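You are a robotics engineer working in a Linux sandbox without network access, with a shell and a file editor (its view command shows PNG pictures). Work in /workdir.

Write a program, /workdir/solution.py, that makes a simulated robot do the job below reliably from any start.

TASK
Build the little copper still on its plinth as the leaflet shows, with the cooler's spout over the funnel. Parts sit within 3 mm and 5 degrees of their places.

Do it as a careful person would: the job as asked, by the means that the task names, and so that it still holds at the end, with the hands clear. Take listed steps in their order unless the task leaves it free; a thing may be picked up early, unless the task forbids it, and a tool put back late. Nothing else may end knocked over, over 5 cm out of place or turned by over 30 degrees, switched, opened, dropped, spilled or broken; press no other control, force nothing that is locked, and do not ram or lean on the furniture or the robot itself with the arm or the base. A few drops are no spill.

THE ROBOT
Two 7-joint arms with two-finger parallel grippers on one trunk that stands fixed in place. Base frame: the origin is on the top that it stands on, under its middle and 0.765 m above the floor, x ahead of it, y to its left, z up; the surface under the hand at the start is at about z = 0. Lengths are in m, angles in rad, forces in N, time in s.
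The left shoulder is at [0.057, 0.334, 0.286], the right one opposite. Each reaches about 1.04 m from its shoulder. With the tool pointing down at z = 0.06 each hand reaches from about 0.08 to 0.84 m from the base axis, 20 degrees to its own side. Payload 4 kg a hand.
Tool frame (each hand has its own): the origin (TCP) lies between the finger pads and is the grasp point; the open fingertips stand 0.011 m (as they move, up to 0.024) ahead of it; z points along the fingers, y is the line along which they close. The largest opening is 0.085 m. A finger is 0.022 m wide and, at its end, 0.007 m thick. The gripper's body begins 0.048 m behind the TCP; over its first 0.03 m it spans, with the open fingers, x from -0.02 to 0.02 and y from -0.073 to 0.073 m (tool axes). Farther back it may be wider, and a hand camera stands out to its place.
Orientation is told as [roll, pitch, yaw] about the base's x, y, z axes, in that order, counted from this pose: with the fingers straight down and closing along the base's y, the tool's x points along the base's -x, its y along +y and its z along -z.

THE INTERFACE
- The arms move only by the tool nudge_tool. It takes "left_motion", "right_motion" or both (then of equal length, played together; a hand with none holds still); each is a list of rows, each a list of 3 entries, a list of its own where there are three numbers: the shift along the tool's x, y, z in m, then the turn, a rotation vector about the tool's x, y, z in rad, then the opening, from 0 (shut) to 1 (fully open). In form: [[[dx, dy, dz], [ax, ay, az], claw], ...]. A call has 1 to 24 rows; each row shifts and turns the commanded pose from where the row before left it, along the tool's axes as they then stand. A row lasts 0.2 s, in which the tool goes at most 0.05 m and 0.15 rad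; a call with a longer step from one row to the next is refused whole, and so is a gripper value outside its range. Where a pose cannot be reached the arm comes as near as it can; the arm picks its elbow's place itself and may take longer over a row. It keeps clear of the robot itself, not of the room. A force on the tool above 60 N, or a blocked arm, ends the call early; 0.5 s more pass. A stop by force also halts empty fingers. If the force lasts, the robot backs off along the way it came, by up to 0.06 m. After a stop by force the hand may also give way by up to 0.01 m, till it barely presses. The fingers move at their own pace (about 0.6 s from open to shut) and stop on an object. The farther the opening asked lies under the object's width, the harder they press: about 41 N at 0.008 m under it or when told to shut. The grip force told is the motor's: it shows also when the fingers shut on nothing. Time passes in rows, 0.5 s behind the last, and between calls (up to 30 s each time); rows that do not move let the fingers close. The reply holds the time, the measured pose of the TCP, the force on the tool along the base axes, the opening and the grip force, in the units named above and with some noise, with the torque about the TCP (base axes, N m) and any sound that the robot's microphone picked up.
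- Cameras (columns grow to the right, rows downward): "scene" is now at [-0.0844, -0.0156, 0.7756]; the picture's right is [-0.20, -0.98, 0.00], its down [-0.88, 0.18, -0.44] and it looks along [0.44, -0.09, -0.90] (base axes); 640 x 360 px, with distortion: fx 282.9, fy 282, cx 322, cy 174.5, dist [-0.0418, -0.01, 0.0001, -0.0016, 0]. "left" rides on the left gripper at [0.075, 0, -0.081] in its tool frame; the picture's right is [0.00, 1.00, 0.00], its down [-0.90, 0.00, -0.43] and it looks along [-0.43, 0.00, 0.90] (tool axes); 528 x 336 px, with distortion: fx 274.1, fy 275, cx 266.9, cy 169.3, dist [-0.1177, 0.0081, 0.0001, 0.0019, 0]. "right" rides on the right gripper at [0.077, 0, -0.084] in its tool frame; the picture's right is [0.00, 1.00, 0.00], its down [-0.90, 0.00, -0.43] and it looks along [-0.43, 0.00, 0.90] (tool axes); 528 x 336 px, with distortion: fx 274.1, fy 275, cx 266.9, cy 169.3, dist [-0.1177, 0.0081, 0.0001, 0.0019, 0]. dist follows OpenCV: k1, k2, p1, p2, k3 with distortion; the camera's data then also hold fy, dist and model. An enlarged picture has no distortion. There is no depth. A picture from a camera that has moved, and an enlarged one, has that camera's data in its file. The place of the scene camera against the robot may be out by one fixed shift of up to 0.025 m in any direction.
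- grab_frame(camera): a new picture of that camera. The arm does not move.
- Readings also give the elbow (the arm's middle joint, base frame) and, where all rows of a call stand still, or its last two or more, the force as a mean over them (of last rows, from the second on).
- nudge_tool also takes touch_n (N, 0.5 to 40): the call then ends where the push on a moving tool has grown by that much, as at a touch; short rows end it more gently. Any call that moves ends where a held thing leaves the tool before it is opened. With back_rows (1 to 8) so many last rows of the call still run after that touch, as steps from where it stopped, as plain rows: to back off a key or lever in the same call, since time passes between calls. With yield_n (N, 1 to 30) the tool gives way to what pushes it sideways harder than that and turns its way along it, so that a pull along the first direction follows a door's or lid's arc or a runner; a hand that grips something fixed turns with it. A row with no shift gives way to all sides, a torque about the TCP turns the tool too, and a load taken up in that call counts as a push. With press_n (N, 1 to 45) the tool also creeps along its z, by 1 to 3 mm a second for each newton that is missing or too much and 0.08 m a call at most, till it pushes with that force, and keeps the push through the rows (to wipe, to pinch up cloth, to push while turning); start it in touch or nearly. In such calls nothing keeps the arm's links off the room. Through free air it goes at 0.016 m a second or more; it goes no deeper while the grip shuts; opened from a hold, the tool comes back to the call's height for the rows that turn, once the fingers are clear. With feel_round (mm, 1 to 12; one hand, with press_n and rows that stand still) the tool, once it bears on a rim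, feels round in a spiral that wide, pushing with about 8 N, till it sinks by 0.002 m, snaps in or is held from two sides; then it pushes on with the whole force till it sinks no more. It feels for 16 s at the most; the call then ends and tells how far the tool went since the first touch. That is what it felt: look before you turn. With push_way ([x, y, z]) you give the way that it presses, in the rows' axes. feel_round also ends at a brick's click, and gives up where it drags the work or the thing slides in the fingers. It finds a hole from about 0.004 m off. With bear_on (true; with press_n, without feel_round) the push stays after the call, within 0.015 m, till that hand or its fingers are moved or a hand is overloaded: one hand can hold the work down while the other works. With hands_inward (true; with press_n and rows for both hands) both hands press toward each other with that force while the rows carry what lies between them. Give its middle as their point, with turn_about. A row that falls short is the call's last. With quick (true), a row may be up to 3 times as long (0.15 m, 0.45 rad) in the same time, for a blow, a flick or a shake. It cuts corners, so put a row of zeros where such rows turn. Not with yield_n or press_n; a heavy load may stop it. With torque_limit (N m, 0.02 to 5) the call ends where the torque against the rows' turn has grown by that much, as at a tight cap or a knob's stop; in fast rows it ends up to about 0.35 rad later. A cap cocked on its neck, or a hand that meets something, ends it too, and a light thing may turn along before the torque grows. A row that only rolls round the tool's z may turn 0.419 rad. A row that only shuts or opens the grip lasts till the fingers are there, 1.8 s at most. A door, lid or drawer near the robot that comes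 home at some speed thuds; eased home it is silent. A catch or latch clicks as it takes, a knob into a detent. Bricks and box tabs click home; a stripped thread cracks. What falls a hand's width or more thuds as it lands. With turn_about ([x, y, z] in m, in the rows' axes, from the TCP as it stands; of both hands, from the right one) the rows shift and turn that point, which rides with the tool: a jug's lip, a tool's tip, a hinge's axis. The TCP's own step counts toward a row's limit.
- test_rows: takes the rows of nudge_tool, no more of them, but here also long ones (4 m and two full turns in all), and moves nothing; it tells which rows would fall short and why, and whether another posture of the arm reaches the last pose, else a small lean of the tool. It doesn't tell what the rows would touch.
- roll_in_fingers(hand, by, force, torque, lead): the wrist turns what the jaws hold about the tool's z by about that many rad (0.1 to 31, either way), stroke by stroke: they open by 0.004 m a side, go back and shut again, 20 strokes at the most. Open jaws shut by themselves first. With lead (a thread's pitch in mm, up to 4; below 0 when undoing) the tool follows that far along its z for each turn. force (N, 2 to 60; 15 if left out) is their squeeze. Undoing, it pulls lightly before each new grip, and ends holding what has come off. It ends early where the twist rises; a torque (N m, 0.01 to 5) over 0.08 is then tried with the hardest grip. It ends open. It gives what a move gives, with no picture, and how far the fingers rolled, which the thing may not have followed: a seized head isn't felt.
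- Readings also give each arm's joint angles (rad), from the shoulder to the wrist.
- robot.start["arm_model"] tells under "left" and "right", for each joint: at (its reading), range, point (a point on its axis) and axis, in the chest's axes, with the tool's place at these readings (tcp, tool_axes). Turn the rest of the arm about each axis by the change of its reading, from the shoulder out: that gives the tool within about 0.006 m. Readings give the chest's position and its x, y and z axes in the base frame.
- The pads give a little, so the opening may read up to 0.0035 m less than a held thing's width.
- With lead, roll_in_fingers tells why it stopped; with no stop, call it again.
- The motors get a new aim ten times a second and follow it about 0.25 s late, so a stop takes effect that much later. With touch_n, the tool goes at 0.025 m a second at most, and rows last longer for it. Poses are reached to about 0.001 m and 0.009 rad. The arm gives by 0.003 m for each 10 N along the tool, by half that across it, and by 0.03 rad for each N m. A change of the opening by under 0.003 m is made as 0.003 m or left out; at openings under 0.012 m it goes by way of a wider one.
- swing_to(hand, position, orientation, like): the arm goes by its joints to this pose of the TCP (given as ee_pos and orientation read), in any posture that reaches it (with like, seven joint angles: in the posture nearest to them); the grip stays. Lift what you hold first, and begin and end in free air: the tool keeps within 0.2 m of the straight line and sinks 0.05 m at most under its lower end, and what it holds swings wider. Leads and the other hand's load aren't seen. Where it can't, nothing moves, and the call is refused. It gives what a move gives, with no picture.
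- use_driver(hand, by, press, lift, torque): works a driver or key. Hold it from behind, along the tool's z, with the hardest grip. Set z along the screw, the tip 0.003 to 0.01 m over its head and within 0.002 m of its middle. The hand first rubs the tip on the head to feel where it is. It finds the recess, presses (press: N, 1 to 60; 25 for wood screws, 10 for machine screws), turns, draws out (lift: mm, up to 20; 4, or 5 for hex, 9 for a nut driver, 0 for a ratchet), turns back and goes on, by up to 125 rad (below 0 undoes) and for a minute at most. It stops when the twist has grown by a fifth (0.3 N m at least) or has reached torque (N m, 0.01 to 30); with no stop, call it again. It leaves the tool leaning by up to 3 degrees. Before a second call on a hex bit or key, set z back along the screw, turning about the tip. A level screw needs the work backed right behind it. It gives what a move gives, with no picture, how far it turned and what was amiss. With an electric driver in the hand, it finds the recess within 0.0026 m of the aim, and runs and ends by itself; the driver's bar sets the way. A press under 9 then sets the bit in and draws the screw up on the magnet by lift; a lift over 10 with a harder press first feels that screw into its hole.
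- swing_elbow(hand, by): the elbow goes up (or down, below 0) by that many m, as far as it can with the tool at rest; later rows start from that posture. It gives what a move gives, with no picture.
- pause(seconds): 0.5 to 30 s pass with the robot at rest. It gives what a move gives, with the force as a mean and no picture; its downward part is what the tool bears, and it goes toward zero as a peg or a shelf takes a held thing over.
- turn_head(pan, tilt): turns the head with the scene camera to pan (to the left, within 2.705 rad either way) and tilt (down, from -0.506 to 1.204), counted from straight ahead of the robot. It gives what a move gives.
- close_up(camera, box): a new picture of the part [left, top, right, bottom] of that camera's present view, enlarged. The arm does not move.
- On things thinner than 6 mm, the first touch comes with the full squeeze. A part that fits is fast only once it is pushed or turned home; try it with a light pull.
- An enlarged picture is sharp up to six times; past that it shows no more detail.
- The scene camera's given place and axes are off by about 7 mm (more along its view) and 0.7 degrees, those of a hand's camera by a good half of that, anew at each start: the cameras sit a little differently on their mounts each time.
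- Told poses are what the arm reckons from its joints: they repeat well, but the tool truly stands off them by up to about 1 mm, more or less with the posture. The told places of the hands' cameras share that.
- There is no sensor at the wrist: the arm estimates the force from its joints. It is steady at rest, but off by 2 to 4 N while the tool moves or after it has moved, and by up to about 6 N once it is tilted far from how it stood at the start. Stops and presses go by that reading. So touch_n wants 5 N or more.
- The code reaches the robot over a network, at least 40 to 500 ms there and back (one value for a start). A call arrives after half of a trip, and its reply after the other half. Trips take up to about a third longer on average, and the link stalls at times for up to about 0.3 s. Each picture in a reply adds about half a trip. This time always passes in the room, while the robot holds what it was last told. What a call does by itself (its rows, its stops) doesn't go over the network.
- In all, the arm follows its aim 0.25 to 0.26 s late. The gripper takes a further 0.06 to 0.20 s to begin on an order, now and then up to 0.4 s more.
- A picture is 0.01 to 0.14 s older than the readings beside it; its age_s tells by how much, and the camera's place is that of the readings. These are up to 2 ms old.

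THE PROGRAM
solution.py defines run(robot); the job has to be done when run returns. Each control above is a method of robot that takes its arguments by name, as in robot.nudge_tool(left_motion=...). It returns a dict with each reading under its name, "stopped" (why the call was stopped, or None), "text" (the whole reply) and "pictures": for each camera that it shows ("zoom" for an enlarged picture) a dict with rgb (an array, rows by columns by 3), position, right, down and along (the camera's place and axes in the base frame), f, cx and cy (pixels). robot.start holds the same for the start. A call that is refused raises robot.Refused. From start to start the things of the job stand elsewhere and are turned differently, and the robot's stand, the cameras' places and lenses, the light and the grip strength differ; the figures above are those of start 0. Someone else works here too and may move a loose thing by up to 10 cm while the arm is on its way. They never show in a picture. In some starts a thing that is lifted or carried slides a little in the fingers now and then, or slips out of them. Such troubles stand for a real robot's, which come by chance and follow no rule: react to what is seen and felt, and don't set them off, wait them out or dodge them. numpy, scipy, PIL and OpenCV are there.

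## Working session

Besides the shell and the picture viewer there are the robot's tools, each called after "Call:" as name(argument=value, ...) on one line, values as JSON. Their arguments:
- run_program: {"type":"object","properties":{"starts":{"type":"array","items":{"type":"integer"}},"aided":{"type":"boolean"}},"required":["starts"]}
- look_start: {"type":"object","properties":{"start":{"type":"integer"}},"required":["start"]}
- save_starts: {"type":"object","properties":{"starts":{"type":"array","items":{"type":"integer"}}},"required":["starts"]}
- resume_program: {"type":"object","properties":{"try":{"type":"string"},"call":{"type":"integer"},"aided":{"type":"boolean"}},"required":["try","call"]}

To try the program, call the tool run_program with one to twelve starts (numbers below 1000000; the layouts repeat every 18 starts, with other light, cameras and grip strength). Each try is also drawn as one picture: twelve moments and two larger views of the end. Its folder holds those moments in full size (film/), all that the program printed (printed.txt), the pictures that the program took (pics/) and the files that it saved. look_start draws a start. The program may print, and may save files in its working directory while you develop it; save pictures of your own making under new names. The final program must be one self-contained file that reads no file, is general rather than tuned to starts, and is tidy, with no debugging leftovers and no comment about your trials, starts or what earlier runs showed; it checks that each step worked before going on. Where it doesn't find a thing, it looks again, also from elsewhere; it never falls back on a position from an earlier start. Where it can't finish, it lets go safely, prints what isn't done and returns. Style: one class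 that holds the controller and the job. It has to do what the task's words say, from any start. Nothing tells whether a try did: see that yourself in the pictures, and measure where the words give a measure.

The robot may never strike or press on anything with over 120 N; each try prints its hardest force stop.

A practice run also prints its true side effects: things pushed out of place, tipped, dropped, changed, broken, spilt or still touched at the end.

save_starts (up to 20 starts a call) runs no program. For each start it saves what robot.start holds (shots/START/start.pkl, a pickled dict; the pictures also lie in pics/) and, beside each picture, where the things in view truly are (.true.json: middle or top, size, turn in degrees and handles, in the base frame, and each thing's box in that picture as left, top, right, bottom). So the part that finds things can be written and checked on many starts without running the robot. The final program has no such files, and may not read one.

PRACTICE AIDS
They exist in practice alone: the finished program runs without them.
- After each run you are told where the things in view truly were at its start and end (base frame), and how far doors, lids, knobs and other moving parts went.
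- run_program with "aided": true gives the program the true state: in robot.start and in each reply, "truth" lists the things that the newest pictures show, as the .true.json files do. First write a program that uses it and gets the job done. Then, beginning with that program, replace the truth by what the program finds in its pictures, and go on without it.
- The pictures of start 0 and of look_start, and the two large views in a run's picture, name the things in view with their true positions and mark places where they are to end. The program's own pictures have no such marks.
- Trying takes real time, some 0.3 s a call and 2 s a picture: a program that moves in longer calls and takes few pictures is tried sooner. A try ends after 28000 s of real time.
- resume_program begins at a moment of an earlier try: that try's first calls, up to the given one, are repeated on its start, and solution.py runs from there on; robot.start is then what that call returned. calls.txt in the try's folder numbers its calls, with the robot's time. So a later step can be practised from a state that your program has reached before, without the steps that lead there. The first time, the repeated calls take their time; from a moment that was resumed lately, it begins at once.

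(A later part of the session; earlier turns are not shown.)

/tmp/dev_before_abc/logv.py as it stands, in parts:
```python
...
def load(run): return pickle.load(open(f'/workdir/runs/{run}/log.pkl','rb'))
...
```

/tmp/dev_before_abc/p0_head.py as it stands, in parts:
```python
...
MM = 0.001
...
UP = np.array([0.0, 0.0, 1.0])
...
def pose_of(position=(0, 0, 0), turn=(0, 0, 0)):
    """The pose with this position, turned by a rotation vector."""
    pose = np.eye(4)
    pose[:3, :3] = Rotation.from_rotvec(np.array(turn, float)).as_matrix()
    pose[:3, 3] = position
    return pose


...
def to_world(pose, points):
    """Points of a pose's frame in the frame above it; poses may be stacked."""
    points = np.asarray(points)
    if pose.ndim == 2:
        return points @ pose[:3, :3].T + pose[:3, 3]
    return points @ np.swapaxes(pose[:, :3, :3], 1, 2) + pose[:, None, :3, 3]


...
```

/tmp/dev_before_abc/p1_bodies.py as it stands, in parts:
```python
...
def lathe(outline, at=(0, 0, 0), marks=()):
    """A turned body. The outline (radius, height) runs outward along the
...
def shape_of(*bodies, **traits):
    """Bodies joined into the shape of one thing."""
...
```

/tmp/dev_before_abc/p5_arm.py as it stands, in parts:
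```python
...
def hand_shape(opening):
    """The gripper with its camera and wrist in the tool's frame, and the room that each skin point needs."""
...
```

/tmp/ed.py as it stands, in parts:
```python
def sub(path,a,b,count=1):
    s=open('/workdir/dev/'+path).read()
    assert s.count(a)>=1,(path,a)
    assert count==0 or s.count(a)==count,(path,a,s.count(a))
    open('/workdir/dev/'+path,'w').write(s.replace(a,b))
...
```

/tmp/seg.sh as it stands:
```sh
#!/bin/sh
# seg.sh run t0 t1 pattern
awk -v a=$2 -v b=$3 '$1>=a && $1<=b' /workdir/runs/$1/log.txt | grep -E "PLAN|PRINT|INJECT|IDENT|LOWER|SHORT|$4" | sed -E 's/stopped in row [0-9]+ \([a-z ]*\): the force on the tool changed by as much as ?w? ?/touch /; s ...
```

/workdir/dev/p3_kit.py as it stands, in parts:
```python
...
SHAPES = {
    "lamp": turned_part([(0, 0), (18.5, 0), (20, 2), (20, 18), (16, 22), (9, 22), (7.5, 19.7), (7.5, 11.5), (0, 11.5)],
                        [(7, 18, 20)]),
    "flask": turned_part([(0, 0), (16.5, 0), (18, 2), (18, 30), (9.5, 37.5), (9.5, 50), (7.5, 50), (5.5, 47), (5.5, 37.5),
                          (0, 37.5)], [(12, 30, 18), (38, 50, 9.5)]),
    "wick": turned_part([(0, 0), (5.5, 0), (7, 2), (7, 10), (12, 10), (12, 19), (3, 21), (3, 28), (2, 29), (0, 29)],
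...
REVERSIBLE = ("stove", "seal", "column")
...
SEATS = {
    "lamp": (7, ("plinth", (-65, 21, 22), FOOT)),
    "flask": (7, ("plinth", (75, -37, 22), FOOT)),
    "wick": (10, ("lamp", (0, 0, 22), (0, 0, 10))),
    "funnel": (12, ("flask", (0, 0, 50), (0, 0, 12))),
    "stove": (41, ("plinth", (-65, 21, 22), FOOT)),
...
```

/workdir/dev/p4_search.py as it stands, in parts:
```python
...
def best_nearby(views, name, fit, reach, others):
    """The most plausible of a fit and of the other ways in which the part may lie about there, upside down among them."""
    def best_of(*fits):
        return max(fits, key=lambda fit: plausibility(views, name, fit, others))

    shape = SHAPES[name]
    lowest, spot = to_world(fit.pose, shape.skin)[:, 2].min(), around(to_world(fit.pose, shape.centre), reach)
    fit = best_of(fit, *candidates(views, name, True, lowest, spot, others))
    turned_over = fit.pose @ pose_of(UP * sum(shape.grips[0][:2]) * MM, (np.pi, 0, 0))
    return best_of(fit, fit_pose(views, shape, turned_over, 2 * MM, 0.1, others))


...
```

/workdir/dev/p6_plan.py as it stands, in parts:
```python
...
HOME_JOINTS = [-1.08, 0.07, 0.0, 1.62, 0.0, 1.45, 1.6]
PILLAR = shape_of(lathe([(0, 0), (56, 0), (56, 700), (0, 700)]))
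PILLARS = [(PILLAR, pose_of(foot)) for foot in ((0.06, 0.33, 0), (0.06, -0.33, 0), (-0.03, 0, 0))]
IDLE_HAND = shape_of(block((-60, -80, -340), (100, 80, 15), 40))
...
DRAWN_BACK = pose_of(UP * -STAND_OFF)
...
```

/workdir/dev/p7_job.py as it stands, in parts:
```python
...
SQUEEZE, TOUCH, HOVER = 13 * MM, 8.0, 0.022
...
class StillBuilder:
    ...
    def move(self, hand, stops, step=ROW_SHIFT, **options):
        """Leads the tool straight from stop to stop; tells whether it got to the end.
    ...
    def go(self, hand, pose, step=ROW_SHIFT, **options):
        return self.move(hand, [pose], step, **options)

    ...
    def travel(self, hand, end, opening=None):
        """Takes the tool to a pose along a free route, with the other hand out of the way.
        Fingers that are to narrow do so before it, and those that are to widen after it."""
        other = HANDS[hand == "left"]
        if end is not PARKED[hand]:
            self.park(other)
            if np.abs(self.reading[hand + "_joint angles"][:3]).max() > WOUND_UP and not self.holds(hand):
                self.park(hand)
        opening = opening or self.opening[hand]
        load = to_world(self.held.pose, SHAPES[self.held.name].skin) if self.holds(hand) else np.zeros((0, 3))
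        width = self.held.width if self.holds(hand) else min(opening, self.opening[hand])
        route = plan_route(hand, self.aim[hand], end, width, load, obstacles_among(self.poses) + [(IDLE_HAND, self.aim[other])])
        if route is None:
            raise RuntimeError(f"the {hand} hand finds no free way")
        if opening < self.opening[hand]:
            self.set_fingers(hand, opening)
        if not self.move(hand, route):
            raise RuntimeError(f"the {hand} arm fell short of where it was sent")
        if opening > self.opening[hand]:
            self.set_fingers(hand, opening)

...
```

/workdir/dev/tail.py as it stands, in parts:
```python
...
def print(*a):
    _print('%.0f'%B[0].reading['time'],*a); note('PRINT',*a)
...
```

```bash
cd /workdir; sed -n 291,560p dev/p7*.py; cat dev/tail.py
```

```text
                self.doubts.add((occasion, name))
                raise RuntimeError(f"the {name} seems to have been moved")

    # Handling

    def follow(self, name, hand):
        """Fits a loose part anew from where a hand stands and tells whether it was there; if not, seeks it close by."""
        centre = to_world(self.poses[name], SHAPES[name].centre)
        if self.confirm(name, [self.look(hand, self.outline(name))]):
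            return True
        views = [self.look(hand, box=WHOLE_BOX), *self.look_round(centre + 0.11 * CROSS)]
        self.pick_out(views, [name], around(centre, 0.11))
        if name not in self.poses:
            raise RuntimeError(f"the {name} is not where it was")
        return False

    def approach(self, plan):
        """Brings the fingertips just before a part, fitting it anew on the way; tells whether the plan still holds."""
        name, hand = plan.name, plan.hand
        before, shape = self.poses[name], SHAPES[name]
        stand = before @ plan.grip @ DRAWN_BACK
        self.travel(hand, stand, plan.opening)
        neighbours = [other for other in self.loose() if 0 < np.linalg.norm((self.poses[other] - before)[:2, 3]) < 0.18]
        self.check_unmoved([self.look(hand, box=WHOLE_BOX)], neighbours, name)
        if not (self.follow(name, hand) and alike(shape, before, self.poses[name], 4 * MM, 6 * DEG)):
            return False
        pick, seen = self.poses[name] @ plan.grip, self.poses[name]
        clear = tip_ahead(plan.opening) + 8 * MM - to_local(plan.grip, shape.skin)[:, 2].min()
        self.go(hand, pick @ pose_of(UP * (0.01 - STAND_OFF)))
        self.go(hand, pick @ pose_of(UP * -min(clear, STAND_OFF - 0.01)), touch_n=TOUCH)
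        if self.confirm(name, [self.look(hand, self.outline(name))]) and alike(shape, seen, self.poses[name], 3 * MM, 6 * DEG):
            return True
        self.go(hand, stand, 0.02)
        self.poses.setdefault(name, seen)
        self.follow(name, hand)
        return False

    def pick_up(self, plan):
        """Grips a part that the fingertips stand before, and lifts it."""
        name, hand = plan.name, plan.hand
        pick = self.poses[name] @ plan.grip
        lifted = shifted(pick, plan.way * max(0.06, SEATS[name][0] * MM + 0.02))
        try:
            if not self.can_follow(hand, [pick, *straight(pick, lifted, 0.015)]):
                raise RuntimeError(f"the {hand} arm cannot lift the {name} that way")
            if self.move(hand, [pick @ pose_of(UP * z) for z in (to_local(pick, self.aim[hand][:3, 3])[2], -0.01)], touch_n=TOUCH):
                self.go(hand, pick, 3 * MM, touch_n=TOUCH)
            if np.linalg.norm((self.tool(hand) - pick)[:3, 3]) > 2.5 * MM:
                raise RuntimeError(f"the fingers met something on their way to the {name}")
            self.set_fingers(hand, max(plan.width - SQUEEZE, 0))
            if abs(self.reading[hand + "_width"] - plan.width + 1 * MM) > 3.5 * MM:
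                raise RuntimeError(f"the fingers did not close on the {name} as they should")
        except RuntimeError:
            self.set_fingers(hand, plan.opening)
            self.go(hand, pick @ DRAWN_BACK, 0.01)
            self.refuted[name].append(self.poses[name])
            raise
        origin, planned = self.poses.pop(name), np.linalg.inv(plan.grip)
        in_hand = np.linalg.inv(self.tool(hand)) @ origin
        in_hand[1, 3] = planned[1, 3]
        self.held = Record(name=name, hand=hand, width=plan.width, pose=in_hand, planned=planned, origin=[origin])
        self.refuted[name].clear()
        self.go(hand, shifted(pick, plan.way * 0.016), 5 * MM)
        if not self.go(hand, lifted, 0.015):
            raise RuntimeError(f"the {name} does not come free")

    def load(self):
        return to_world(self.aim[self.held.hand] @ self.held.pose, SHAPES[self.held.name].skin)

    def refit_held(self, view):
        """Fits the held part anew; tells whether it still sits in the fingers as it did."""
        before, shape = self.held.pose, SHAPES[self.held.name]
        fit = fit_held(view, shape, before)
        if fit.support < SEEN:
            raise RuntimeError(f"the {self.held.name} is not seen in the fingers")
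        self.held.pose = fit.pose
        return alike(shape, before, fit.pose, 3 * MM, 4 * DEG)

    def place_for(self, goal):
        """The tool pose that brings the held part to a goal; a round part keeps its spin."""
        if SHAPES[self.held.name].round:
            goal = goal @ spun(turn_between(goal, self.aim[self.held.hand] @ self.held.pose) @ goal[:3, 2])
        return goal @ np.linalg.inv(self.held.pose)

    def carry(self, goals, rise):
        """Brings the held part over the goal that suits best as it is held; gives that goal's index."""
        hand = self.held.hand
        self.refit_held(self.look(hand, self.load()))
        plan = plan_place(self.held, self.aim[hand], goals, rise, obstacles_among(self.poses))
        if plan is None:
            raise RuntimeError(f"the {self.held.name} cannot be set down as it is held")
        self.travel(hand, shifted(plan.place, UP * (rise + HOVER)))
        return plan.index

    def is_free(self, hand, pose):
        skin = np.vstack([hand_shape(self.held.width).skin, to_world(self.held.pose, SHAPES[self.held.name].skin)])
        poses = straight(self.aim[hand], pose, 0.01)
        return joint_room(hand, poses).min() > 0 and np.isfinite(crowding(poses, skin, 6 * MM, obstacles_among(self.poses))).all()

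    def line_up(self, name, hand, height):
        """Fits the things that take the held part, from beside the seat and from over it,
        and the part itself; tells whether it still sits in the fingers as it did."""
        place = self.place_for(seat_of(name, self.poses))
        mouths = np.vstack([to_world(self.poses[host], np.multiply(point, MM)) + 0.032 * CROSS for host, point, _ in SEATS[name][1:]])
        toward = unit((place @ self.mount[hand] - place)[:3, 3] * [1, 1, 0])
        views = []
        for aside in (0.04, 0):
            hover = shifted(place, UP * height - toward * aside)
            if not aside or self.is_free(hand, hover):
                self.go(hand, hover, 0.02)
                views.append(self.look(hand, np.vstack([mouths, self.load()])))
        for host, _, _ in SEATS[name][1:]:
            fit = self.fit_standing(views, host, self.poses[host], 1.5 * MM)
            if fit.support > SEEN:
                self.poses[host] = fit.pose
            elif fit.count > 150 and fit.support < SEEN - 0.1:
                raise RuntimeError(f"the {host} is not where it was")
        return self.refit_held(views[-1])

    def lower(self, hand, place, rise):
        """Lowers the held part until it is borne and tells whether that is at the place; if not, lifts it again."""
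        self.go(hand, shifted(place, UP * (rise + 0.012)), 0.01)
        for height, step in ((rise + 3 * MM, 5 * MM), (rise - 5 * MM, 2 * MM), (2 * MM, 4 * MM), (-6 * MM, 1.5 * MM)):
            if height < self.aim[hand][2, 3] - place[2, 3] and not self.go(hand, shifted(place, UP * height), step, touch_n=TOUCH):
                break
        down = -5 * MM < self.tool(hand)[2, 3] - place[2, 3] < SHAPES[self.held.name].slack
        if not down:
            self.lift_to(hand, place[2, 3] + rise + HOVER, 8 * MM)
        return down

    def let_go(self):
        held, hand, self.held = self.held, self.held.hand, None
        self.poses[held.name] = self.tool(hand) @ held.pose
        self.set_fingers(hand, held.width + RELEASE_SPARE)
        back = self.aim[hand] @ DRAWN_BACK
        self.go(hand, self.aim[hand] @ pose_of(UP * -0.02), 7 * MM)
        self.go(hand, back, 0.02)

    def seat(self):
        """Carries the held part to its seat, sets it in and checks that it sits."""
        name, hand, steady = self.held.name, self.held.hand, False
        rise = SEATS[name][0] * MM
        for _ in range(5):
            if not steady:
                self.carry([seat_of(name, self.poses)], rise)
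            steady = self.line_up(name, hand, rise + HOVER)
            if steady and self.lower(hand, self.place_for(seat_of(name, self.poses)), rise):
                break
        else:
            raise RuntimeError(f"the {name} does not go in")
        self.let_go()
        self.poses[name][2, 3] = seat_of(name, self.poses)[2, 3]
        views = [self.look(hand, self.outline(name))]
        fit = self.fit_seated(views, name, self.poses[name])
        if fit.support < CERTAIN or not (SHAPES[name].telltale or self.sits(name, fit.pose)):
            views += self.look_round(self.outline(name))
            fit = self.fit_seated(views, name, self.poses[name])
        if fit.support < SEEN:
            raise RuntimeError(f"the {name} is not seen in its seat")
        self.poses[name] = fit.pose

    def put_aside(self, rests):
        """Sets the held part down at one of these poses, the first if it can; a spot that proves taken is struck off."""
        name, hand = self.held.name, self.held.hand
        for _ in range(4):
            rest = rests[self.carry(rests, ASIDE_RISE)]
            if self.refit_held(self.look(hand, self.load())):
                if self.lower(hand, self.place_for(rest), ASIDE_RISE):
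                    return self.let_go()
                rests = [other for other in rests if not alike(SHAPES[name], other, rest, 0.05, np.inf)] or rests
        raise RuntimeError(f"the {name} cannot be put down")

    def free_hands(self):
        """Puts a held part back, or else on a free spot, and takes both hands away."""
        if self.held:
            origin, self.held.origin = self.held.origin, []
            self.put_aside(origin + resting_poses(self.held.name, self.poses))
        for hand in sorted(HANDS, key=self.is_parked):
            self.park(hand) if self.poses else self.unwind(hand)

    # The job

    def advance(self, name):
        """Counts a part as built if it sits in its seat, or else makes one carry toward that."""
        if name not in self.poses:
            self.refuted[name].clear()
            raise RuntimeError(f"the {name} is not found")
        if SHAPES[name].telltale:
            self.find_yaw(name)
        seat = seat_of(name, self.poses)
        if self.sits(name, self.poses[name]):
            self.poses[name] = pose_of([*self.poses[name][:2, 3], seat[2, 3]], UP * heading(self.poses[name]))
            self.built.append(name)
            return
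        for _ in range(4):
            plan = plan_step(name, self.poses, self.loose(), self.shunned)
            if plan is None:
                raise RuntimeError(f"no grip can take the {name}" if self.study(name) else f"the {name} is not where it was")
            self.shunned[plan.name].append(self.poses[plan.name] @ plan.grip)
            if self.approach(plan):
                break
            self.shunned[plan.name].pop()
        else:
            raise RuntimeError(f"the {plan.name} is not seen the same way twice")
        self.pick_up(plan)
        if np.allclose(plan.goal, seat):
            self.seat()
        else:
            self.put_aside([plan.goal, *resting_poses(plan.name, self.poses)])
            self.follow(plan.name, plan.hand)
        self.shunned[plan.name].clear()

    def inspect(self):
        """Looks at the finished still from both sides."""
        middle, outline = self.poses["plinth"][:3, 3] + UP * 0.12, np.vstack([self.outline(name) for name in SEATS])
        views = [self.look_at(middle, np.array([-0.5, side, 1.0]), 0.33, outline) for side in (0.6, -0.6)]
        self.check_unmoved(views, self.built, "inspection")

    def build(self):
        troubles, in_doubt = Counter(), True
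        for _ in range(MAX_STEPS):
            name = self.next_part()
            try:
                if in_doubt:
                    self.free_hands()
                    self.take_stock() if self.poses else self.survey()
                    in_doubt = False
                elif name:
                    self.advance(name)
                else:
                    self.inspect()
                    break
            except (RuntimeError, self.robot.Refused) as trouble:
                print(trouble)
                troubles[name], in_doubt = troubles[name] + 1, True
                if troubles[name] > MAX_TROUBLES:
                    break
        self.finish()

    def finish(self):
        """Lets go of anything still held where it is borne, parks both hands and tells what is not done."""
        if self.held:
            hand = self.held.hand
            self.go(hand, shifted(self.aim[hand], UP * (-self.load()[:, 2].min() - 5 * MM)), touch_n=TOUCH)
            self.let_go()
        for hand in sorted(HANDS, key=self.is_parked):
            with suppress(self.robot.Refused):
                self.park(hand)
        left = [name for name in SEATS if name not in self.built]
        print("Not built in: " + ", ".join(left) if left else "The still is built.")


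def run(robot):
    StillBuilder(robot).build()


# ======================= dev tail (logging only) =======================
import pickle, time, traceback
np.set_printoptions(precision=2, suppress=True, linewidth=200)
NAMES=dict(zip("lamp wick stove boiler seal column basket head flask funnel pedestal tub coil pipe thermometer plinth".split(),"spirit lamp,wick holder,still stove,still boiler,still seal ring,still column,lavender basket,still head,lavender water flask,tiny enamel funnel,cooler pedestal,little cooler tub,cooling coil,swan neck pipe,still thermometer,copper still plinth".split(',')))
LOG=[]; PICS=[]; TRUTH={}; B=[None]; T0=time.time()
def note(*a):
    LOG.append('%6.1f c%d '%(B[0].reading['time'],CALLS[0])+' '.join(str(x) for x in a))
def brief(*a):
    note(*a); print(*a)
def _wrap(name,after,before=None):
    f=getattr(StillBuilder,name)
    def g(self,*a,**k):
        ctx=before(self,*a,**k) if before else None
        r=f(self,*a,**k); after(self,r,ctx,*a,**k); return r
    setattr(StillBuilder,name,g)
def _truth(reply):
    for t in reply.get('truth') or []:
        for k,v in NAMES.items():
            if v==t['name']: TRUTH[k]=t
class Spy:
    def __init__(self,robot): self._r=robot
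    def __getattr__(self,n):
        f=getattr(self._r,n)
        if n in('start','Refused'): return f
        def g(*a,**k):
            b=B[0]
            if n=='nudge_tool' and b and b.held and b.held.name in DROP and b.held.hand+'_motion' in k:
                key=b.held.hand+'_motion'; rows=k[key]; DROP[b.held.name]-=len(rows)
                if DROP[b.held.name]<0:
                    r0=len(rows)+DROP.pop(b.held.name); claw=rows[0][2]; wide=min(1,(b.held.width+0.006)/MAX_OPENING); still=[[0,0,0],[0,0,0]]
                    k[key]=rows[:r0]+[still+[wide]]*3+[still+[claw]]*2; r=f(*a,**k); CALLS[0]+=1
                    note('INJECT',b.held.name,'z %.0f'%(r[b.held.hand+'_ee_pos'][2]*1000)); return r
            r=f(*a,**k); CALLS[0]+=1; _truth(r); return r
        return g
DROP={}; DROP_SHARE=0; DROP_ALWAYS=[]
CALLS=[0]
def _terr(name,P):
    t=TRUTH.get(name)
    return '' if not t else 'truth d %s tilt %s yaw %s'%((to_world(P,SHAPES[name].centre)-t['centre'])*1000,t.get('tilt'),t.get('yaw'))
def _d(name,A,C):
    c=SHAPES[name].centre; return '%s %s'%((to_world(C,c)-to_world(A,c))*1000,turn_between(A,C)/DEG)
def _move(self,r,ctx,hand,path,step=0,**o):
    T=self.tool(hand); R=self.reading
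    note('  move',hand[0],len(path),'touch' if o else '','ok' if r else 'SHORT %s'%str(R['stopped'])[:75],'z %.1f'%(T[2,3]*1000),'err',(T[:3,3]-path[-1][:3,3])*1000,turn_between(path[-1],T)*1000,'F',np.array(R[hand+'_ft_force']),'w %.1f/%.0f'%(R[hand+'_width']*1000,R[hand+'_grip_force']),'q',np.round(R[hand+'_joint angles'],1).tolist())
_wrap('move',_move)
def _look(self,v,ctx,hand,points=None,box=None):
    v.index=len(PICS)
    PICS.append(dict(jpg=cv2.imencode('.png',v.rgb)[1],f=v.f,middle=v.middle,camera=v.camera,tool=v.tool,hand=hand,width=self.reading[hand+'_width'],poses=dict(self.poses),built=list(self.built),held=self.held and dict(vars(self.held)),truth=dict(TRUTH),time=self.reading['time']))
    note('  look',hand[0],'#%d'%v.index,'f %.0f'%v.f)
_wrap('look',_look)
_wrap('fit_loose',lambda self,r,ctx,views,name:note(' loose',name,'sup %.2f n %d'%(r.support,r.count),_d(name,self.poses[name],r.pose),'tilt %.1f'%(angle_between(r.pose[:3,2],UP)/DEG),_terr(name,r.pose)))
_wrap('confirm',lambda self,r,ctx,name,views:len(views)>1 and note(' STUDY',name,r,'pl %.2f'%LASTPL[0],(self.poses[name] if r else self.refuted[name][-1])[:3,3]*1000))
_wrap('fit_seated',lambda self,r,ctx,views,name,pose:note(' seated',name,len(views),'sup %.2f n %d'%(r.support,r.count),_d(name,pose,r.pose),self.sits(name,r.pose),_terr(name,r.pose)))
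LASTPL=[0]; _plaus=plausibility
def plausibility(*a):
    LASTPL[0]=_plaus(*a); return LASTPL[0]
_wrap('fit_standing',lambda self,r,ctx,views,name,pose,shift:note(' standing',name,'sup %.2f n %d'%(r.support,r.count),_d(name,pose,r.pose),_terr(name,r.pose)))
_wrap('find_yaw',lambda self,r,ctx,name:note(' yaw',name,_d(name,ctx,self.poses[name]),'%.1f'%(heading(self.poses[name])/DEG),_terr(name,self.poses[name])),lambda self,name:self.poses[name])
_wrap('lower',lambda self,r,ctx,hand,place,rise:note(' LOWER',self.held.name,'above %.1f'%((self.tool(hand)-place)[2,3]*1000),'lateral',(self.tool(hand)-place)[:2,3]*1000,'F',np.array(self.reading[hand+'_ft_force']),_terr(self.held.name,self.tool(hand)@self.held.pose)))
_wrap('approach',lambda *a:None,lambda self,p:note('PLAN',p.name,p.hand,'cost %.1f w %.0f open %.0f lean %.0f>%.0f'%(p.cost,p.width*1000,p.opening*1000,angle_between((self.poses[p.name]@p.grip)[:3,2],-UP)/DEG,angle_between((p.goal@p.grip)[:3,2],-UP)/DEG),'goal',p.goal[:3,3]*1000,'real %.0f'%(time.time()-T0)))
def _unmoved(self,views,names,occasion):
    out=[]
    for name in names:
        fit=fit_pose(views,SHAPES[name],self.poses[name],1.5*MM,0.02,self.others(name),rounds=1)
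        if fit.count: out.append('%s %.2f/%d'%(name,fit.support,fit.count))
    note(' unmoved',', '.join(out))
_wrap('check_unmoved',lambda *a:None,_unmoved)
_fit_held=fit_held
def fit_held(view,shape,pose):
    r=_fit_held(view,shape,pose); n=B[0].held.name; note(' held',n,'sup %.2f n %d'%(r.support,r.count),_d(n,pose,r.pose),_terr(n,view.tool@r.pose)); return r
_identify=identify
def identify(views,names,*a):
    r=_identify(views,names,*a); note('IDENT',len(names),'->',{n:(np.round(p.pose[:3,3],3).tolist(),round(float(p.score),2)) for n,p in r.items()},'real %.0f'%(time.time()-T0)); return r
_calibrate=calibrate
def calibrate(*a):
    r=_calibrate(*a); note('CAL trust %.1f'%r[2],r[1][:3,3]*1000,heading(r[1])/DEG,[(c[:3,3]*1000,turn_between(np.eye(4),c)*1000) for c in r[0].values()]); return r
_print=print
def print(*a):
    _print('%.0f'%B[0].reading['time'],*a); note('PRINT',*a)
def run(robot):
    rng=np.random.default_rng(int(robot.start['pictures']['scene']['rgb'].sum()))
    DROP.update({n:int(rng.integers(3,15)) for n in SEATS if rng.random()<DROP_SHARE or n in DROP_ALWAYS})
    B[0]=b=StillBuilder(Spy(robot))
    try: b.build()
    except Exception: note(traceback.format_exc()); _print(traceback.format_exc()[-400:])
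    _print('built',len(b.built),'sim %.0f real %.0f'%(b.reading['time'],time.time()-T0))
    open('log.txt','w').write('\n'.join(LOG)+'\n'); pickle.dump(dict(pics=PICS,mount=b.mount,told=b.told_mount,poses=b.poses),open('log.pkl','wb'))
```

```bash
cd /workdir; cat runs/023_start23/printed.txt; /tmp/seg.sh 023_start23 300 520 'move' 230 | head -60
```

```text
379 the funnel does not come free
382 the left arm fell short of where it was sent
385 the left arm fell short of where it was sent
388 the left arm fell short of where it was sent
391 the left arm fell short of where it was sent
394 the left arm fell short of where it was sent
397 the left arm fell short of where it was sent
414 Not built in: funnel, stove, pedestal, boiler, tub, seal, coil, column, basket, head, pipe, thermometer
built 3 sim 414 real 758
 302.2 c129 move r 2 ok z 125.8 err [ 0.1 -0.16 -0.58] [-1.03 1.27 0. ] F [ 1.5 -1.7 -0.4] w 39.7/0 q [0.6, 0.6, -0.3, 1.8, 0.1, 1.0, -0.4]
 306.0 c130 move r 15 ok z 113.3 err [-0.67 -0.31 -0.77] [ 1.51 -2.61 1.86] F [-0.5 -1. -0.8] w 39.7/0 q [1.3, 0.9, -0.2, 1.0, 0.2, 1.2, -1.0]
 306.0 c131 unmoved stove 0.63/442, seal 0.62/197, thermometer 0.41/18
 308.4 c133 move r 1 ok z 104.6 err [ 0.39 -0.4 0.53] [ 1.51 -2.61 1.88] F [-0.1 -0.8 -1.4] w 39.7/0 q [1.3, 0.9, -0.2, 1.0, 0.2, 1.2, -1.0]
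 310.7 c134 move r 1 touch ok z 66.6 err [ 0.19 -0.6 -0.89] [-0.22 -3.61 1.87] F [ 1.1 -2.3 -1.1] w 39.7/0 q [1.3, 1.0, -0.2, 1.1, 0.2, 1.1, -1.0]
 313.1 c137 move r 2 touch ok z 54.4 err [-0.14 -0.05 0.33] [ 1.51 -2.61 1.89] F [ 0.5 0. -0.7] w 39.7/0 q [1.3, 1.0, -0.2, 1.1, 0.2, 1.1, -1.0]
 314.8 c138 move r 1 touch ok z 44.0 err [-0.44 0.05 -0.07] [ 1.51 -2.61 1.89] F [-1.7 -1.2 -2. ] w 39.7/0 q [1.3, 1.0, -0.2, 1.1, 0.2, 1.1, -1.0]
 316.4 c139 move r 2 ok z 44.7 err [0.22 0.22 0.67] [ 1.06 -1.83 1.32] F [-1.5 -1.5 -1.6] w 23.9/25 q [1.3, 1.0, -0.2, 1.1, 0.2, 1.1, -1.0]
 318.1 c140 move r 1 ok z 59.8 err [ 0.06 -0.75 -0.27] [ 1.51 -2.61 1.89] F [-0.6 -2.7 -2. ] w 23.9/25 q [1.3, 1.0, -0.2, 1.1, 0.2, 1.1, -1.0]
 319.6 c141 move r 1 ok z 104.3 err [0.86 0.25 0.23] [-3.37 3.81 1.89] F [ 1. -0.6 -2.3] w 23.9/25 q [1.3, 1.0, -0.2, 1.0, 0.2, 1.2, -0.9]
 323.2 c143 move r 11 ok z 101.6 err [-0.76 -0.44 -0.42] [-2.79 0.45 0.88] F [ 0.9 -1. -0.4] w 23.9/25 q [0.9, 0.6, -0.3, 1.7, 0.2, 0.8, -0.6]
 324.5 c144 move r 1 ok z 103.0 err [0.05 0.35 0.68] [-3.37 1.2 0.62] F [ 1.4 -0.6 -0.8] w 23.9/24 q [0.9, 0.6, -0.3, 1.8, 0.2, 0.8, -0.7]
 326.3 c146 move r 1 ok z 102.1 err [ 0.45 0.17 -0.22] [-2.91 4. -8.38] F [-0.1 0.1 -2.8] w 23.9/25 q [0.9, 0.6, -0.3, 1.7, 0.2, 0.8, -0.6]
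 328.0 c148 move r 1 ok z 92.1 err [-0.97 0.28 -0.24] [-2.08 3.66 -5.86] F [ 1. -1.6 -1.2] w 23.9/25 q [0.9, 0.7, -0.3, 1.7, 0.2, 0.8, -0.6]
 329.2 c149 move r 1 touch ok z 84.3 err [-0.07 0.18 0.96] [ 4.78 -2.49 1.16] F [-1.5 0.6 0.6] w 23.9/25 q [0.9, 0.7, -0.2, 1.7, 0.2, 0.8, -0.6]
 331.1 c150 move r 1 touch ok z 75.0 err [-0.67 0.08 -0.34] [2.45 0.76 1.15] F [-2.2 -0.4 -0.3] w 23.9/24 q [0.9, 0.7, -0.2, 1.7, 0.2, 0.8, -0.6]
 332.1 c151 move r 1 touch ok z 72.9 err [0.13 0.28 0.56] [ 3.62 -0.86 1.15] F [-2.6 -1. 1.2] w 23.9/25 q [0.9, 0.7, -0.2, 1.7, 0.2, 0.7, -0.6]
 334.3 c152 move r 1 touch SHORT touch z 70.7 err [-0.47 0.38 6.36] [2.45 0.76 1.15] F [-1.5 -1.1 0.6] w 23.9/25 q [0.9, 0.7, -0.2, 1.7, 0.2, 0.7, -0.6]
 334.3 c152 LOWER wick above 0.4 lateral [-0.47 0.38] F [-1.5 -1.1 0.6] 
 335.9 c153 move r 2 ok z 70.6 err [ 0.67 0.35 -0.09] [3.24 2.12 0.9 ] F [ 0.2 -0.5 -1.5] w 32.3/0 q [0.9, 0.7, -0.2, 1.7, 0.2, 0.7, -0.6]
 337.4 c154 move r 1 ok z 90.9 err [ 0.06 -0.86 0.26] [2.27 1.49 0.63] F [ 0.8 -0.9 -1.8] w 32.3/0 q [0.9, 0.7, -0.3, 1.7, 0.2, 0.8, -0.6]
 338.8 c155 move r 1 ok z 140.9 err [-0.49 0.8 0.26] [-3.77 -0.4 0.59] F [-1.2 -2.4 -1.4] w 32.3/0 q [0.9, 0.6, -0.3, 1.6, 0.2, 0.9, -0.6]
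 338.8 c156 PLAN funnel left cost 6.1 w 32 open 48 lean 27>90 goal [585.67 377.57 3.42]
 353.4 c158 move r 30 ok z 360.7 err [-0.4 0.2 0.7] [-2.47 -3.73 -2.01] F [-0.7 0.7 -1.4] w 32.3/0 q [-0.9, 0.1, 0.2, 1.6, -0.0, 1.5, 1.6]
 355.0 c159 move l 2 ok z 360.2 err [-0.22 -0.08 0.26] [ 0.51 -1.91 0.01] F [0.4 1.7 0.1] w 48.3/0 q [-1.0, 0.1, 0.1, 1.6, -0.0, 1.5, 1.6]
 365.9 c161 move l 39 ok z 95.7 err [0.91 0.35 0.09] [-3.2 -2.97 -0.41] F [ 2. 3.5 -0.4] w 48.3/0 q [1.1, 1.1, -0.2, 0.9, -0.3, 1.3, -1.1]
 365.9 c162 unmoved pedestal 0.59/311, coil 0.55/680
 368.3 c164 move l 1 ok z 84.8 err [ 0.77 -0.52 1.03] [-1.2 0.17 1.59] F [ 1.5 1.5 -1. ] w 48.3/0 q [1.1, 1.1, -0.2, 0.8, -0.3, 1.3, -1.1]
 370.6 c165 move l 1 touch ok z 55.0 err [-0.45 0.26 0.13] [ 0.52 0.16 -0.43] F [ 2.1 1.2 -1.5] w 48.3/0 q [1.1, 1.2, -0.2, 0.9, -0.3, 1.3, -1.1]
 373.2 c168 move l 2 touch ok z 40.2 err [ 0.33 -0.25 -0.58] [0.99 4.29 1.41] F [ 0. 1.3 -1.1] w 48.3/0 q [1.1, 1.2, -0.2, 0.9, -0.4, 1.2, -1.1]
 374.9 c169 move l 1 touch ok z 32.1 err [-0.43 -0.2 -0.13] [0.99 4.29 1.41] F [ 0.7 1.6 -0.4] w 48.3/0 q [1.1, 1.2, -0.2, 0.9, -0.4, 1.2, -1.1]
 376.4 c170 move l 2 ok z 32.3 err [ 0.03 -0.18 0.15] [-1.02 3.02 2.02] F [0.7 1.5 0. ] w 31.9/25 q [1.1, 1.2, -0.2, 0.9, -0.4, 1.2, -1.1]
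 378.3 c171 move l 1 ok z 44.4 err [-0.03 0.3 -3.83] [ 0.94 -2.71 1.41] F [ 1.3 2.2 -2.1] w 31.9/25 q [1.1, 1.2, -0.2, 0.9, -0.4, 1.2, -1.1]
 379.4 c172 move l 1 SHORT None z 44.9 err [ -0.13 0.2 -47.33] [ 0.92 -4.71 0.41] F [ 1.5 0.7 -2.3] w 31.9/25 q [1.1, 1.2, -0.2, 0.9, -0.4, 1.2, -1.1]
 379.4 c172 PRINT the funnel does not come free
 382.1 c174 move l 29 SHORT None z 44.9 err [-428.88 -676.38 -25.02] [-64.33 536.03 10.82] F [ 1.4 0.7 -2.3] w 31.9/25 q [1.1, 1.2, -0.2, 0.9, -0.4, 1.2, -1.1]
 382.1 c174 PRINT the left arm fell short of where it was sent
 385.0 c176 move l 29 SHORT None z 44.9 err [-428.98 -676.38 -25.02] [-64.33 536.03 10.82] F [ 1.4 0.6 -2.3] w 31.9/25 q [1.1, 1.2, -0.2, 0.9, -0.4, 1.2, -1.1]
 385.0 c176 PRINT the left arm fell short of where it was sent
 387.7 c178 move l 29 SHORT None z 44.9 err [-428.88 -676.38 -25.02] [-64.33 536.03 10.82] F [ 1.4 0.6 -2.3] w 31.9/25 q [1.1, 1.2, -0.2, 0.9, -0.4, 1.2, -1.1]
 387.7 c178 PRINT the left arm fell short of where it was sent
 390.7 c180 move l 29 SHORT None z 44.9 err [-428.88 -676.38 -25.02] [-64.33 536.03 10.82] F [ 1.4 0.7 -2.3] w 31.9/25 q [1.1, 1.2, -0.2, 0.9, -0.4, 1.2, -1.1]
 390.7 c180 PRINT the left arm fell short of where it was sent
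 393.7 c182 move l 29 SHORT None z 44.9 err [-428.88 -676.38 -25.02] [-64.33 536.03 10.82] F [ 1.4 0.6 -2.2] w 31.9/25 q [1.1, 1.2, -0.2, 0.9, -0.4, 1.2, -1.1]
 393.7 c182 PRINT the left arm fell short of where it was sent
 396.8 c184 move l 29 SHORT None z 44.9 err [-428.88 -676.38 -25.02] [-64.33 536.03 10.82] F [ 1.4 0.7 -2.3] w 31.9/25 q [1.1, 1.2, -0.2, 0.9, -0.4, 1.2, -1.1]
 396.8 c184 PRINT the left arm fell short of where it was sent
 398.6 c185 move l 1 touch SHORT touch z 32.3 err [ 0. -0.1 4.99] [-0.02 -2. -0. ] F [-0.1 2.1 -0.9] w 31.9/25 q [1.1, 1.2, -0.2, 0.9, -0.4, 1.2, -1.1]
 400.3 c186 move l 2 ok z 32.3 err [-0.1 -0.2 -0.01] [0. 0. 0.] F [-0.2 2. -1. ] w 40.7/0 q [1.1, 1.2, -0.2, 0.9, -0.4, 1.2, -1.1]
 402.6 c187 move l 1 ok z 49.4 err [ 0.06 -0.26 -0.06] [0. 0. 0.] F [ 1.4 -1.2 -1.2] w 40.7/0 q [1.1, 1.2, -0.2, 0.9, -0.3, 1.3, -1.1]
 404.1 c188 move l 1 ok z 92.0 err [ 0.16 0.13 -0.35] [-1.74 -1.99 1.02] F [ 2.7 2.1 -3. ] w 40.7/0 q [1.1, 1.1, -0.2, 0.8, -0.3, 1.4, -1.1]
 414.4 c190 move l 38 ok z 360.0 err [ 0.9 -0.8 0. ] [0.26 4.46 2.01] F [0.4 0.7 1.2] w 40.7/0 q [-1.0, 0.1, 0.1, 1.6, -0.0, 1.5, 1.6]
 414.4 c190 PRINT Not built in: funnel, stove, pedestal, boiler, tub, seal, coil, column, basket, head, pipe, thermometer
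```

```bash
cd /workdir; cat dev/fake.py; cat /tmp/idt.py; cat /tmp/q5.py; cat dev/logv.py; cat dev/core.py
```

```text
"""Offline run of the job's planning with perfect perception: python dev/fake.py RUN [seed: lay some parts about at random]"""
import sys,time; sys.path.insert(0,'/workdir/dev')
from logv import *
import logv,core
ROUND=int(os.environ.get('ROUND',0))
class Refused(Exception): pass
class Fake(StillBuilder):
    def __init__(self,L,poses):
        self.robot=Record(Refused=Refused); self.aim=dict(PARKED); self.opening=dict.fromkeys(HANDS,MAX_OPENING)
        self.mount=self.told_mount=L['mount']; self.poses=poses; self.built=[]; self.held=None
        self.shunned,self.refuted=({n:[] for n in SEATS} for _ in range(2)); self.doubts,self.tours=set(),Counter()
        self.reading={h+'_joint angles':HOME_JOINTS for h in HANDS}; self.log=[]; self.unwinds=0; self.minroom=9
    def tool(self,h): return self.aim[h]
    def move(self,hand,stops,step=0,**o):
        self.aim[hand]=stops[-1]
        self.reading[hand+'_width']=getattr(self,'w',0)
        self.minroom=min(self.minroom,joint_room(hand,np.array(stops)).min())
        return True
    def can_follow(self,*a): return True
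    def unwind(self,h): self.aim[h]=PARKED[h]; self.unwinds+=1
    def look(self,hand,points=None,box=None): return Record(hand=hand)
    def check_unmoved(self,*a): pass
    def confirm(self,*a): return True
    def study(self,name): self.look_round(self.outline(name)); return True
    def fit_seated(self,views,name,pose): return Record(pose=pose,support=0.4 if len(views)==1 and ROUND else 1,count=1000)
    def refit_held(self,v): return True
    def fit_standing(self,views,name,pose,shift): return Record(pose=pose,support=1,count=1000)
    def take_stock(self): self.tour('left'); self.tour('right')
    def find_yaw(self,name):
        shape,first=SHAPES[name],self.poses[name]
        for side in (0,120,240):
            self.look_at(to_world(first,shape.centre),UP+0.35*unit((first@spun(side*DEG))[:3,:2]@shape.telltale.centre[:2]),0.2)
    def lower(self,hand,place,rise): self.aim[hand]=place; return True
    def let_go(self):
        n=self.held.name; super().let_go(); P=self.poses[n]; S=SHAPES[n]
        tilt=round(angle_between(P[:3,2],UP)/DEG); to={('seal',45):0,('funnel',110):90,('thermometer',102):90}.get((n,tilt))
        if to is not None:
            P=twisted(P,np.r_[0,0,0,unit(np.cross(P[:3,2],UP))*(tilt-to)*DEG],to_world(P,S.centre)); P[2,3]-=to_world(P,S.skin)[:,2].min(); self.poses[n]=P; self.log.append('(tips)')
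    def pick_up(self,plan):
        self.log.append('%s%s%s'%(plan.name[:4],plan.hand[0].upper(),'%.0f'%plan.cost)); self.w=plan.width-MM; super().pick_up(plan)
def scatter(poses,rng,count):
    for name in rng.choice(list(SEATS),count,replace=False):
        S=SHAPES[name]
        for _ in range(200):
            tilt=rng.choice(RESTING_TILTS[name]); R=Rotation.from_euler('xz',[tilt,rng.uniform(0,360)],degrees=True).as_matrix()
            c=np.array([rng.uniform(0.14,0.5),rng.uniform(-0.48,0.48),0]); P=np.eye(4); P[:3,:3]=R; P[:3,3]=c-R@S.centre
            P[2,3]-=to_world(P,S.skin)[:,2].min()
            obs=obstacles_among(poses,name)
            for z in (0,8*MM,22*MM):
                Q=shifted(P,UP*(z+0.3*MM)); g=gaps_to(obs,to_world(Q,S.skin)[None],0)[:,0]
                if g.min()>0: break
            else: continue
            floor=[k for k,(s,_) in enumerate(obs) if g[k]<2*MM]
            if (z==0 and not floor) or (z>0 and len(floor)==1 and not obs[floor[0]][0].grips and obs[floor[0]][0] is not PILLAR and distance_to(obs[floor[0]][0],to_local(obs[floor[0]][1],c+UP*z/2))<0):
                poses[name]=shifted(P,UP*z); print('  laid',name,tilt,np.round(c[:2],2),z); break
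def start_poses(L):
    if 'first' in L: return dict(L['first'])
    poses=dict(next(p for p in L['pics'] if len(p['poses'])==19)['poses'])
    return poses
if __name__=='__main__':
    for arg in sys.argv[1:]:
        run,_,seed=arg.partition(':'); L=load(run); poses=start_poses(L); t=time.time()
        if run=='018_start3':
            views=[view({**p,'camera':p['tool']@L['mount'][p['hand']]}) for p in L['pics'][:14]]
            poses['pedestal']=identify(views,['pedestal'],{k:v for k,v in poses.items() if k!='pedestal'},{'pedestal':[]},TABLE)['pedestal'].pose
        print(arg)
        if seed: scatter(poses,np.random.default_rng(int(seed)),3)
        b=Fake(L,poses); b.build()
        print('  ',' '.join(b.log),'| unwinds',b.unwinds,'room %.2f'%b.minroom,'%.0fs'%(time.time()-t),flush=True)
import sys; sys.path.insert(0,'/workdir/dev')
from logv import *
from collections import defaultdict
import time
for run in sys.argv[1:]:
    L=load(run); t0=time.time()
    views=[view({**p,'camera':p['tool']@L['mount'][p['hand']]}) for p in L['pics'][:14]]
    first=next(p for p in L['pics'] if len(p['poses'])>=4)
    known={k:first['poses'][k] for k in ('plinth',*FURNITURE)}
    truth=L['pics'][19]['truth']
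    f=identify(views,list(SEATS),known,defaultdict(list),TABLE)
    out=[]
    for n in SEATS:
        if n not in f: out.append(n+' MISSING'); continue
        e=np.linalg.norm(to_world(f[n].pose,SHAPES[n].centre)-truth[n]['centre'])*1000 if n in truth else -1
        dt=angle_between(f[n].pose[:3,2],UP)/DEG-truth[n]['tilt'] if n in truth else 0
        out.append('%s %.2f'%(n[:4],f[n].score)+(' !e%.0f/t%.0f'%(e,dt) if e>5 or abs(dt)>5 else ''))
    print(run,'%.0fs'%(time.time()-t0),' '.join(out),flush=True)
import sys,re,time,glob; sys.path.insert(0,'/workdir/dev')
from logv import *
import core
LEFT='lamp wick stove boiler seal column basket thermometer'.split()
def stats(views,name,P,oth):
    S=SHAPES[name]; f=fit_pose(views,S,P,MM,0.02,oth); W=[];U=[]
    for v in views:
        ev=gather_evidence([v],S,f.pose,oth,1.2*MM)
        if ev is None: continue
        w=nearest_edges(ev,0*ev.scale,0.3*MM)[1]; px=project(v,expected_edges(v,S,f.pose,oth)[0])[0]*np.median(ev.scale)
        n=cKDTree(px).query_ball_point(px,1.0*MM,return_length=True); W.append(w); U.append(1/n)
    W=np.concatenate(W);U=np.concatenate(U)
    return W.mean(),W@U/U.sum(),U.mean()
if __name__=='__main__':
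  for run in sys.argv[1:]:
    L=load(run); views=[view({**p,'camera':p['tool']@L['mount'][p['hand']]}) for p in L['pics'][:14]]
    full=[p['poses'] for p in L['pics'] if len(p['poses'])==19 and not p['built']][-1]
    out={n:stats(views,n,full[n],others_of(full,n)) for n in SEATS if n!='lamp'}
    sharp=[]
    for h in HANDS:
        vs=[v for v in views if v.hand==h]; g=np.sqrt(np.stack([v.tensor[...,0]+v.tensor[...,2] for v in vs]))
        sharp.append('%s p50 %.3f p99 %.3f lum %.0f'%(h[0],np.percentile(g,50),np.percentile(g,99),np.mean([v.rgb.mean() for v in vs])))
    a=np.array(list(out.values())); l=np.array([n in LEFT for n in out])
    print(run,'L %.2f R %.2f min %.2f | dedupe L %.2f R %.2f min %.2f eff %.2f'%(a[l,0].mean(),a[~l,0].mean(),a[:,0].min(),a[l,1].mean(),a[~l,1].mean(),a[:,1].min(),a[:,2].mean()),*sharp,flush=True)
    if run=='023_start22': print({n:np.round(x,2).tolist() for n,x in out.items()})
    for r,n in (('023_start21','stove'),('023_start22','column')):
        if r==run: P=[p['poses'] for p in L['pics'] if n in p['poses']][0]; print('  false',n,np.round(stats(views,n,P[n],others_of(P,n)),2))
import pickle,sys,os
sys.path.insert(0,os.path.dirname(os.path.abspath(__file__)))
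from core import *
def load(run): return pickle.load(open(f'/workdir/runs/{run}/log.pkl','rb'))
def view(p):
    rgb=cv2.imdecode(p['jpg'],1)
    width=round(max(p['width'],0),3)
    fingers=[(f,p['tool'],-1.0*MM) for f in hand_shape(width).fingers]
    ld=[(SHAPES[p['held']['name']],p['tool']@p['held']['pose'],-2*MM)] if p['held'] and p['held']['hand']==p['hand'] else []
    return view_of(dict(rgb=rgb,f=p['f'],cx=p['middle'][0],cy=p['middle'][1]),p['camera'],hand=p['hand'],tool=p['tool'],fingers=fingers,blockers=fingers+ld)
def others_of(poses,name): return [(SHAPES[k],v) for k,v in poses.items() if k!=name]
def sheet(ims,cols,path):
    h=max(i.shape[0] for i in ims); w=max(i.shape[1] for i in ims); rows=-(-len(ims)//cols)
    out=np.zeros((rows*h,cols*w,3),np.uint8)
    for k,i in enumerate(ims): out[k//cols*h:k//cols*h+i.shape[0],k%cols*w:k%cols*w+i.shape[1]]=i
    cv2.imwrite(path,out)
def crop(im,v,pts,scale,pad=15):
    px=project(v,pts)[0]; lo=np.clip(px.min(0)-pad,0,v.size)*scale; hi=np.clip(px.max(0)+pad,0,v.size)*scale
    return im[int(lo[1]):int(hi[1]),int(lo[0]):int(hi[0])]
import glob,os
_d=os.path.dirname(os.path.abspath(__file__))
exec(''.join(open(f).read() for f in sorted(glob.glob(_d+'/p[0-9]_*.py'))))
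np.set_printoptions(precision=4,suppress=True,linewidth=170)
def cam_of(l):
    T=np.eye(4); T[:3,:3]=Rotation.from_matrix(np.array([l['right'],l['down'],l['along']]).T).as_matrix(); T[:3,3]=l['position']; return T
def overlay(view,items,scale=1,others=()):
    im=cv2.resize(np.ascontiguousarray(view.rgb[:,:,::-1]),None,fx=scale,fy=scale,interpolation=cv2.INTER_CUBIC)
    for shape,pose in items:
        ev=gather_evidence([view],shape,pose,others,0.0012)
        if ev is None: continue
        w=nearest_edges(ev,np.zeros(len(ev.scale)),0.0003)[1]
        for (u,v),k in zip(project(view,expected_edges(view,shape,pose,others)[0])[0],w):
            cv2.circle(im,(int(((u+.5)*scale-.5)*16),int(((v+.5)*scale-.5)*16)),16,(0,255,0) if k>.4 else (255,0,255),-1,cv2.LINE_AA,4)
    return im
```

```bash
cd /workdir; export OMP_NUM_THREADS=1 OPENBLAS_NUM_THREADS=1; cat > /tmp/q6.py <<'E'
import sys,glob; sys.path.insert(0,'/workdir/dev')
from logv import *
import core
L=load('023_start23')
p=[p for p in L['pics'] if p['held'] and p['held']['name']=='funnel'][0]
T=p['tool']; print(T, p['held']['origin'])
h=hand_shape(0.032); P=to_world(T,h.skin); r=np.hypot(P[:,0]-0.057,P[:,1]+0.334)
for k in np.argsort(r)[:8]: print(r[k]*1000,P[k]*1000,h.skin[k]*1000)
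# how near do parts stand to the pillars in all layouts
seen={}
for run in sorted(glob.glob('/workdir/runs/0[12]*_start*/log.pkl')):
    name=run.split('/')[-2]; lay=int(name.split('start')[1])%18
    if int(name[:3])<18: continue
    seen[lay]=name
for lay,name in sorted(seen.items()):
    L=load(name)
    try: poses=next(p for p in L['pics'] if len(p['poses'])==19)['poses']
    except StopIteration: continue
    g={n:min(np.hypot(*(to_world(poses[n],SHAPES[n].skin)[:,:2]-[0.057,s*0.334]).T).min() for s in (1,-1)) for n in SEATS}
    print(lay,name,{n:round(v*1000) for n,v in g.items() if v<0.11})
E
python /tmp/q6.py
```

```text
[[ 0.8593  0.029  -0.5107  0.1386]
 [-0.0062 -0.9977 -0.0671 -0.3089]
 [-0.5114  0.0609 -0.8572  0.0448]
 [ 0.      0.      0.      1.    ]] []
60.90120771892364 [ 117.8975 -333.3322   31.6982] [-11.      23.      23.4285]
60.93823102978239 [ 117.7961 -329.8402   31.4852] [-11.      19.5     23.4285]
61.17506125378294 [ 117.6946 -326.3481   31.2721] [-11.      16.      23.4285]
61.92405417239677 [ 118.9189 -333.1979   33.4125] [-11.      23.      21.4285]
61.96636069628118 [ 118.8174 -329.7059   33.1995] [-11.      19.5     21.4285]
62.20514809633222 [ 118.7159 -326.2139   32.9864] [-11.      16.      21.4285]
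62.94713722799676 [ 119.9402 -333.0637   35.1269] [-11.      23.      19.4285]
62.94713722799676 [ 119.9402 -333.0637   35.1269] [-11.      23.      19.4285]
0 023_start18 {}
1 023_start19 {'funnel': 103}
2 023_start20 {}
3 023_start21 {'flask': 92}
4 023_start22 {'stove': 88}
5 023_start23 {'funnel': 65}
6 019_start6 {'pedestal': 103}
7 020_start7 {'stove': 86}
8 021_start8 {}
9 022_start9 {'pedestal': 107}
11 021_start11 {}
12 022_start12 {'wick': 72, 'stove': 99}
13 019_start13 {'pedestal': 94}
14 022_start14 {}
15 020_start15 {}
16 019_start16 {'pedestal': 101}
17 019_start17 {'stove': 92, 'pedestal': 98}
```

```bash
cd /workdir; export OMP_NUM_THREADS=1 OPENBLAS_NUM_THREADS=1; cat > /tmp/e1.py <<'E'
import sys; sys.path.insert(0,'/tmp')
from ed import *
sub('p6_plan.py','PILLAR = shape_of(lathe([(0, 0), (56, 0), (56, 700), (0, 700)]))','PILLAR = shape_of(lathe([(0, 0), (62, 0), (62, 700), (0, 700)]))  # an arm\'s base, with the room that the robot keeps round it')
sub('p6_plan.py','((0.06, 0.33, 0), (0.06, -0.33, 0), (-0.03, 0, 0))','((0.057, 0.334, 0), (0.057, -0.334, 0), (-0.036, 0, 0))')
sub('p7_job.py','''        if not self.go(hand, lifted, 0.015):
            raise RuntimeError(f"the {name} does not come free")''','''        if not (self.go(hand, lifted, 0.015) or self.draw_back(hand)):
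            raise RuntimeError(f"the {name} does not come free")''')
sub('p7_job.py','''        if not self.move(hand, route):
            raise''','''        if not self.move(hand, route):
            self.draw_back(hand)
            raise''')
sub('p7_job.py','''    def can_follow(self''','''    def draw_back(self, hand):
        """Backs the tool off along its own axis, which the arm may allow where it refuses other ways."""
        return self.go(hand, self.aim[hand] @ DRAWN_BACK, touch_n=TOUCH)

    def can_follow(self''')
sub('p4_search.py','''    turned_over = fit.pose @ pose_of(UP * sum(shape.grips[0][:2]) * MM, (np.pi, 0, 0))
    return best_of''','''    if name in REVERSIBLE:
        return fit
    turned_over = fit.pose @ pose_of(UP * sum(shape.grips[0][:2]) * MM, (np.pi, 0, 0))
    return best_of''')
E
python /tmp/e1.py; (python dev/fake.py 023_start23 020_start5 022_start12 > /tmp/f1.txt 2>&1 &) ; python dev/fake.py 023_start22 020_start7 023_start21 > /tmp/f2.txt 2>&1; sleep 20; cat /tmp/f1.txt /tmp/f2.txt
```

```text
023_start23
no grip can take the funnel
no grip can take the funnel
no grip can take the funnel
no grip can take the funnel
no grip can take the funnel
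no grip can take the funnel
no grip can take the funnel
Not built in: funnel, stove, pedestal, boiler, tub, seal, coil, column, basket, head, pipe, thermometer
   lampR2 flasR1 wickR3 | unwinds 0 room 0.04 93s
023_start22
no grip can take the seal
no grip can take the seal
no grip can take the seal
no grip can take the seal
no grip can take the seal
no grip can take the seal
no grip can take the seal
Not built in: seal, coil, column, basket, head, pipe, thermometer
   lampR2 flasL4 wickR3 funnR1 stovR1 pedeR0 boilL0 tubR0 | unwinds 0 room 0.01 39s
020_start7
The still is built.
   lampR2 flasL1 wickL3 funnR1 stovR1 pedeR0 boilL0 tubR0 sealR4 coilR1 coluL0 baskL1 headR0 pipeR0 therL1 | unwinds 0 room 0.16 63s
023_start21
The still is built.
   lampR2 flasL4 flasL2 wickR4 funnL1 stovR2 pedeR2 boilL0 tubR0 sealR4 coilR1 coluL0 baskL1 headR0 pipeR0 therR1 | unwinds 0 room 0.04 25s
```

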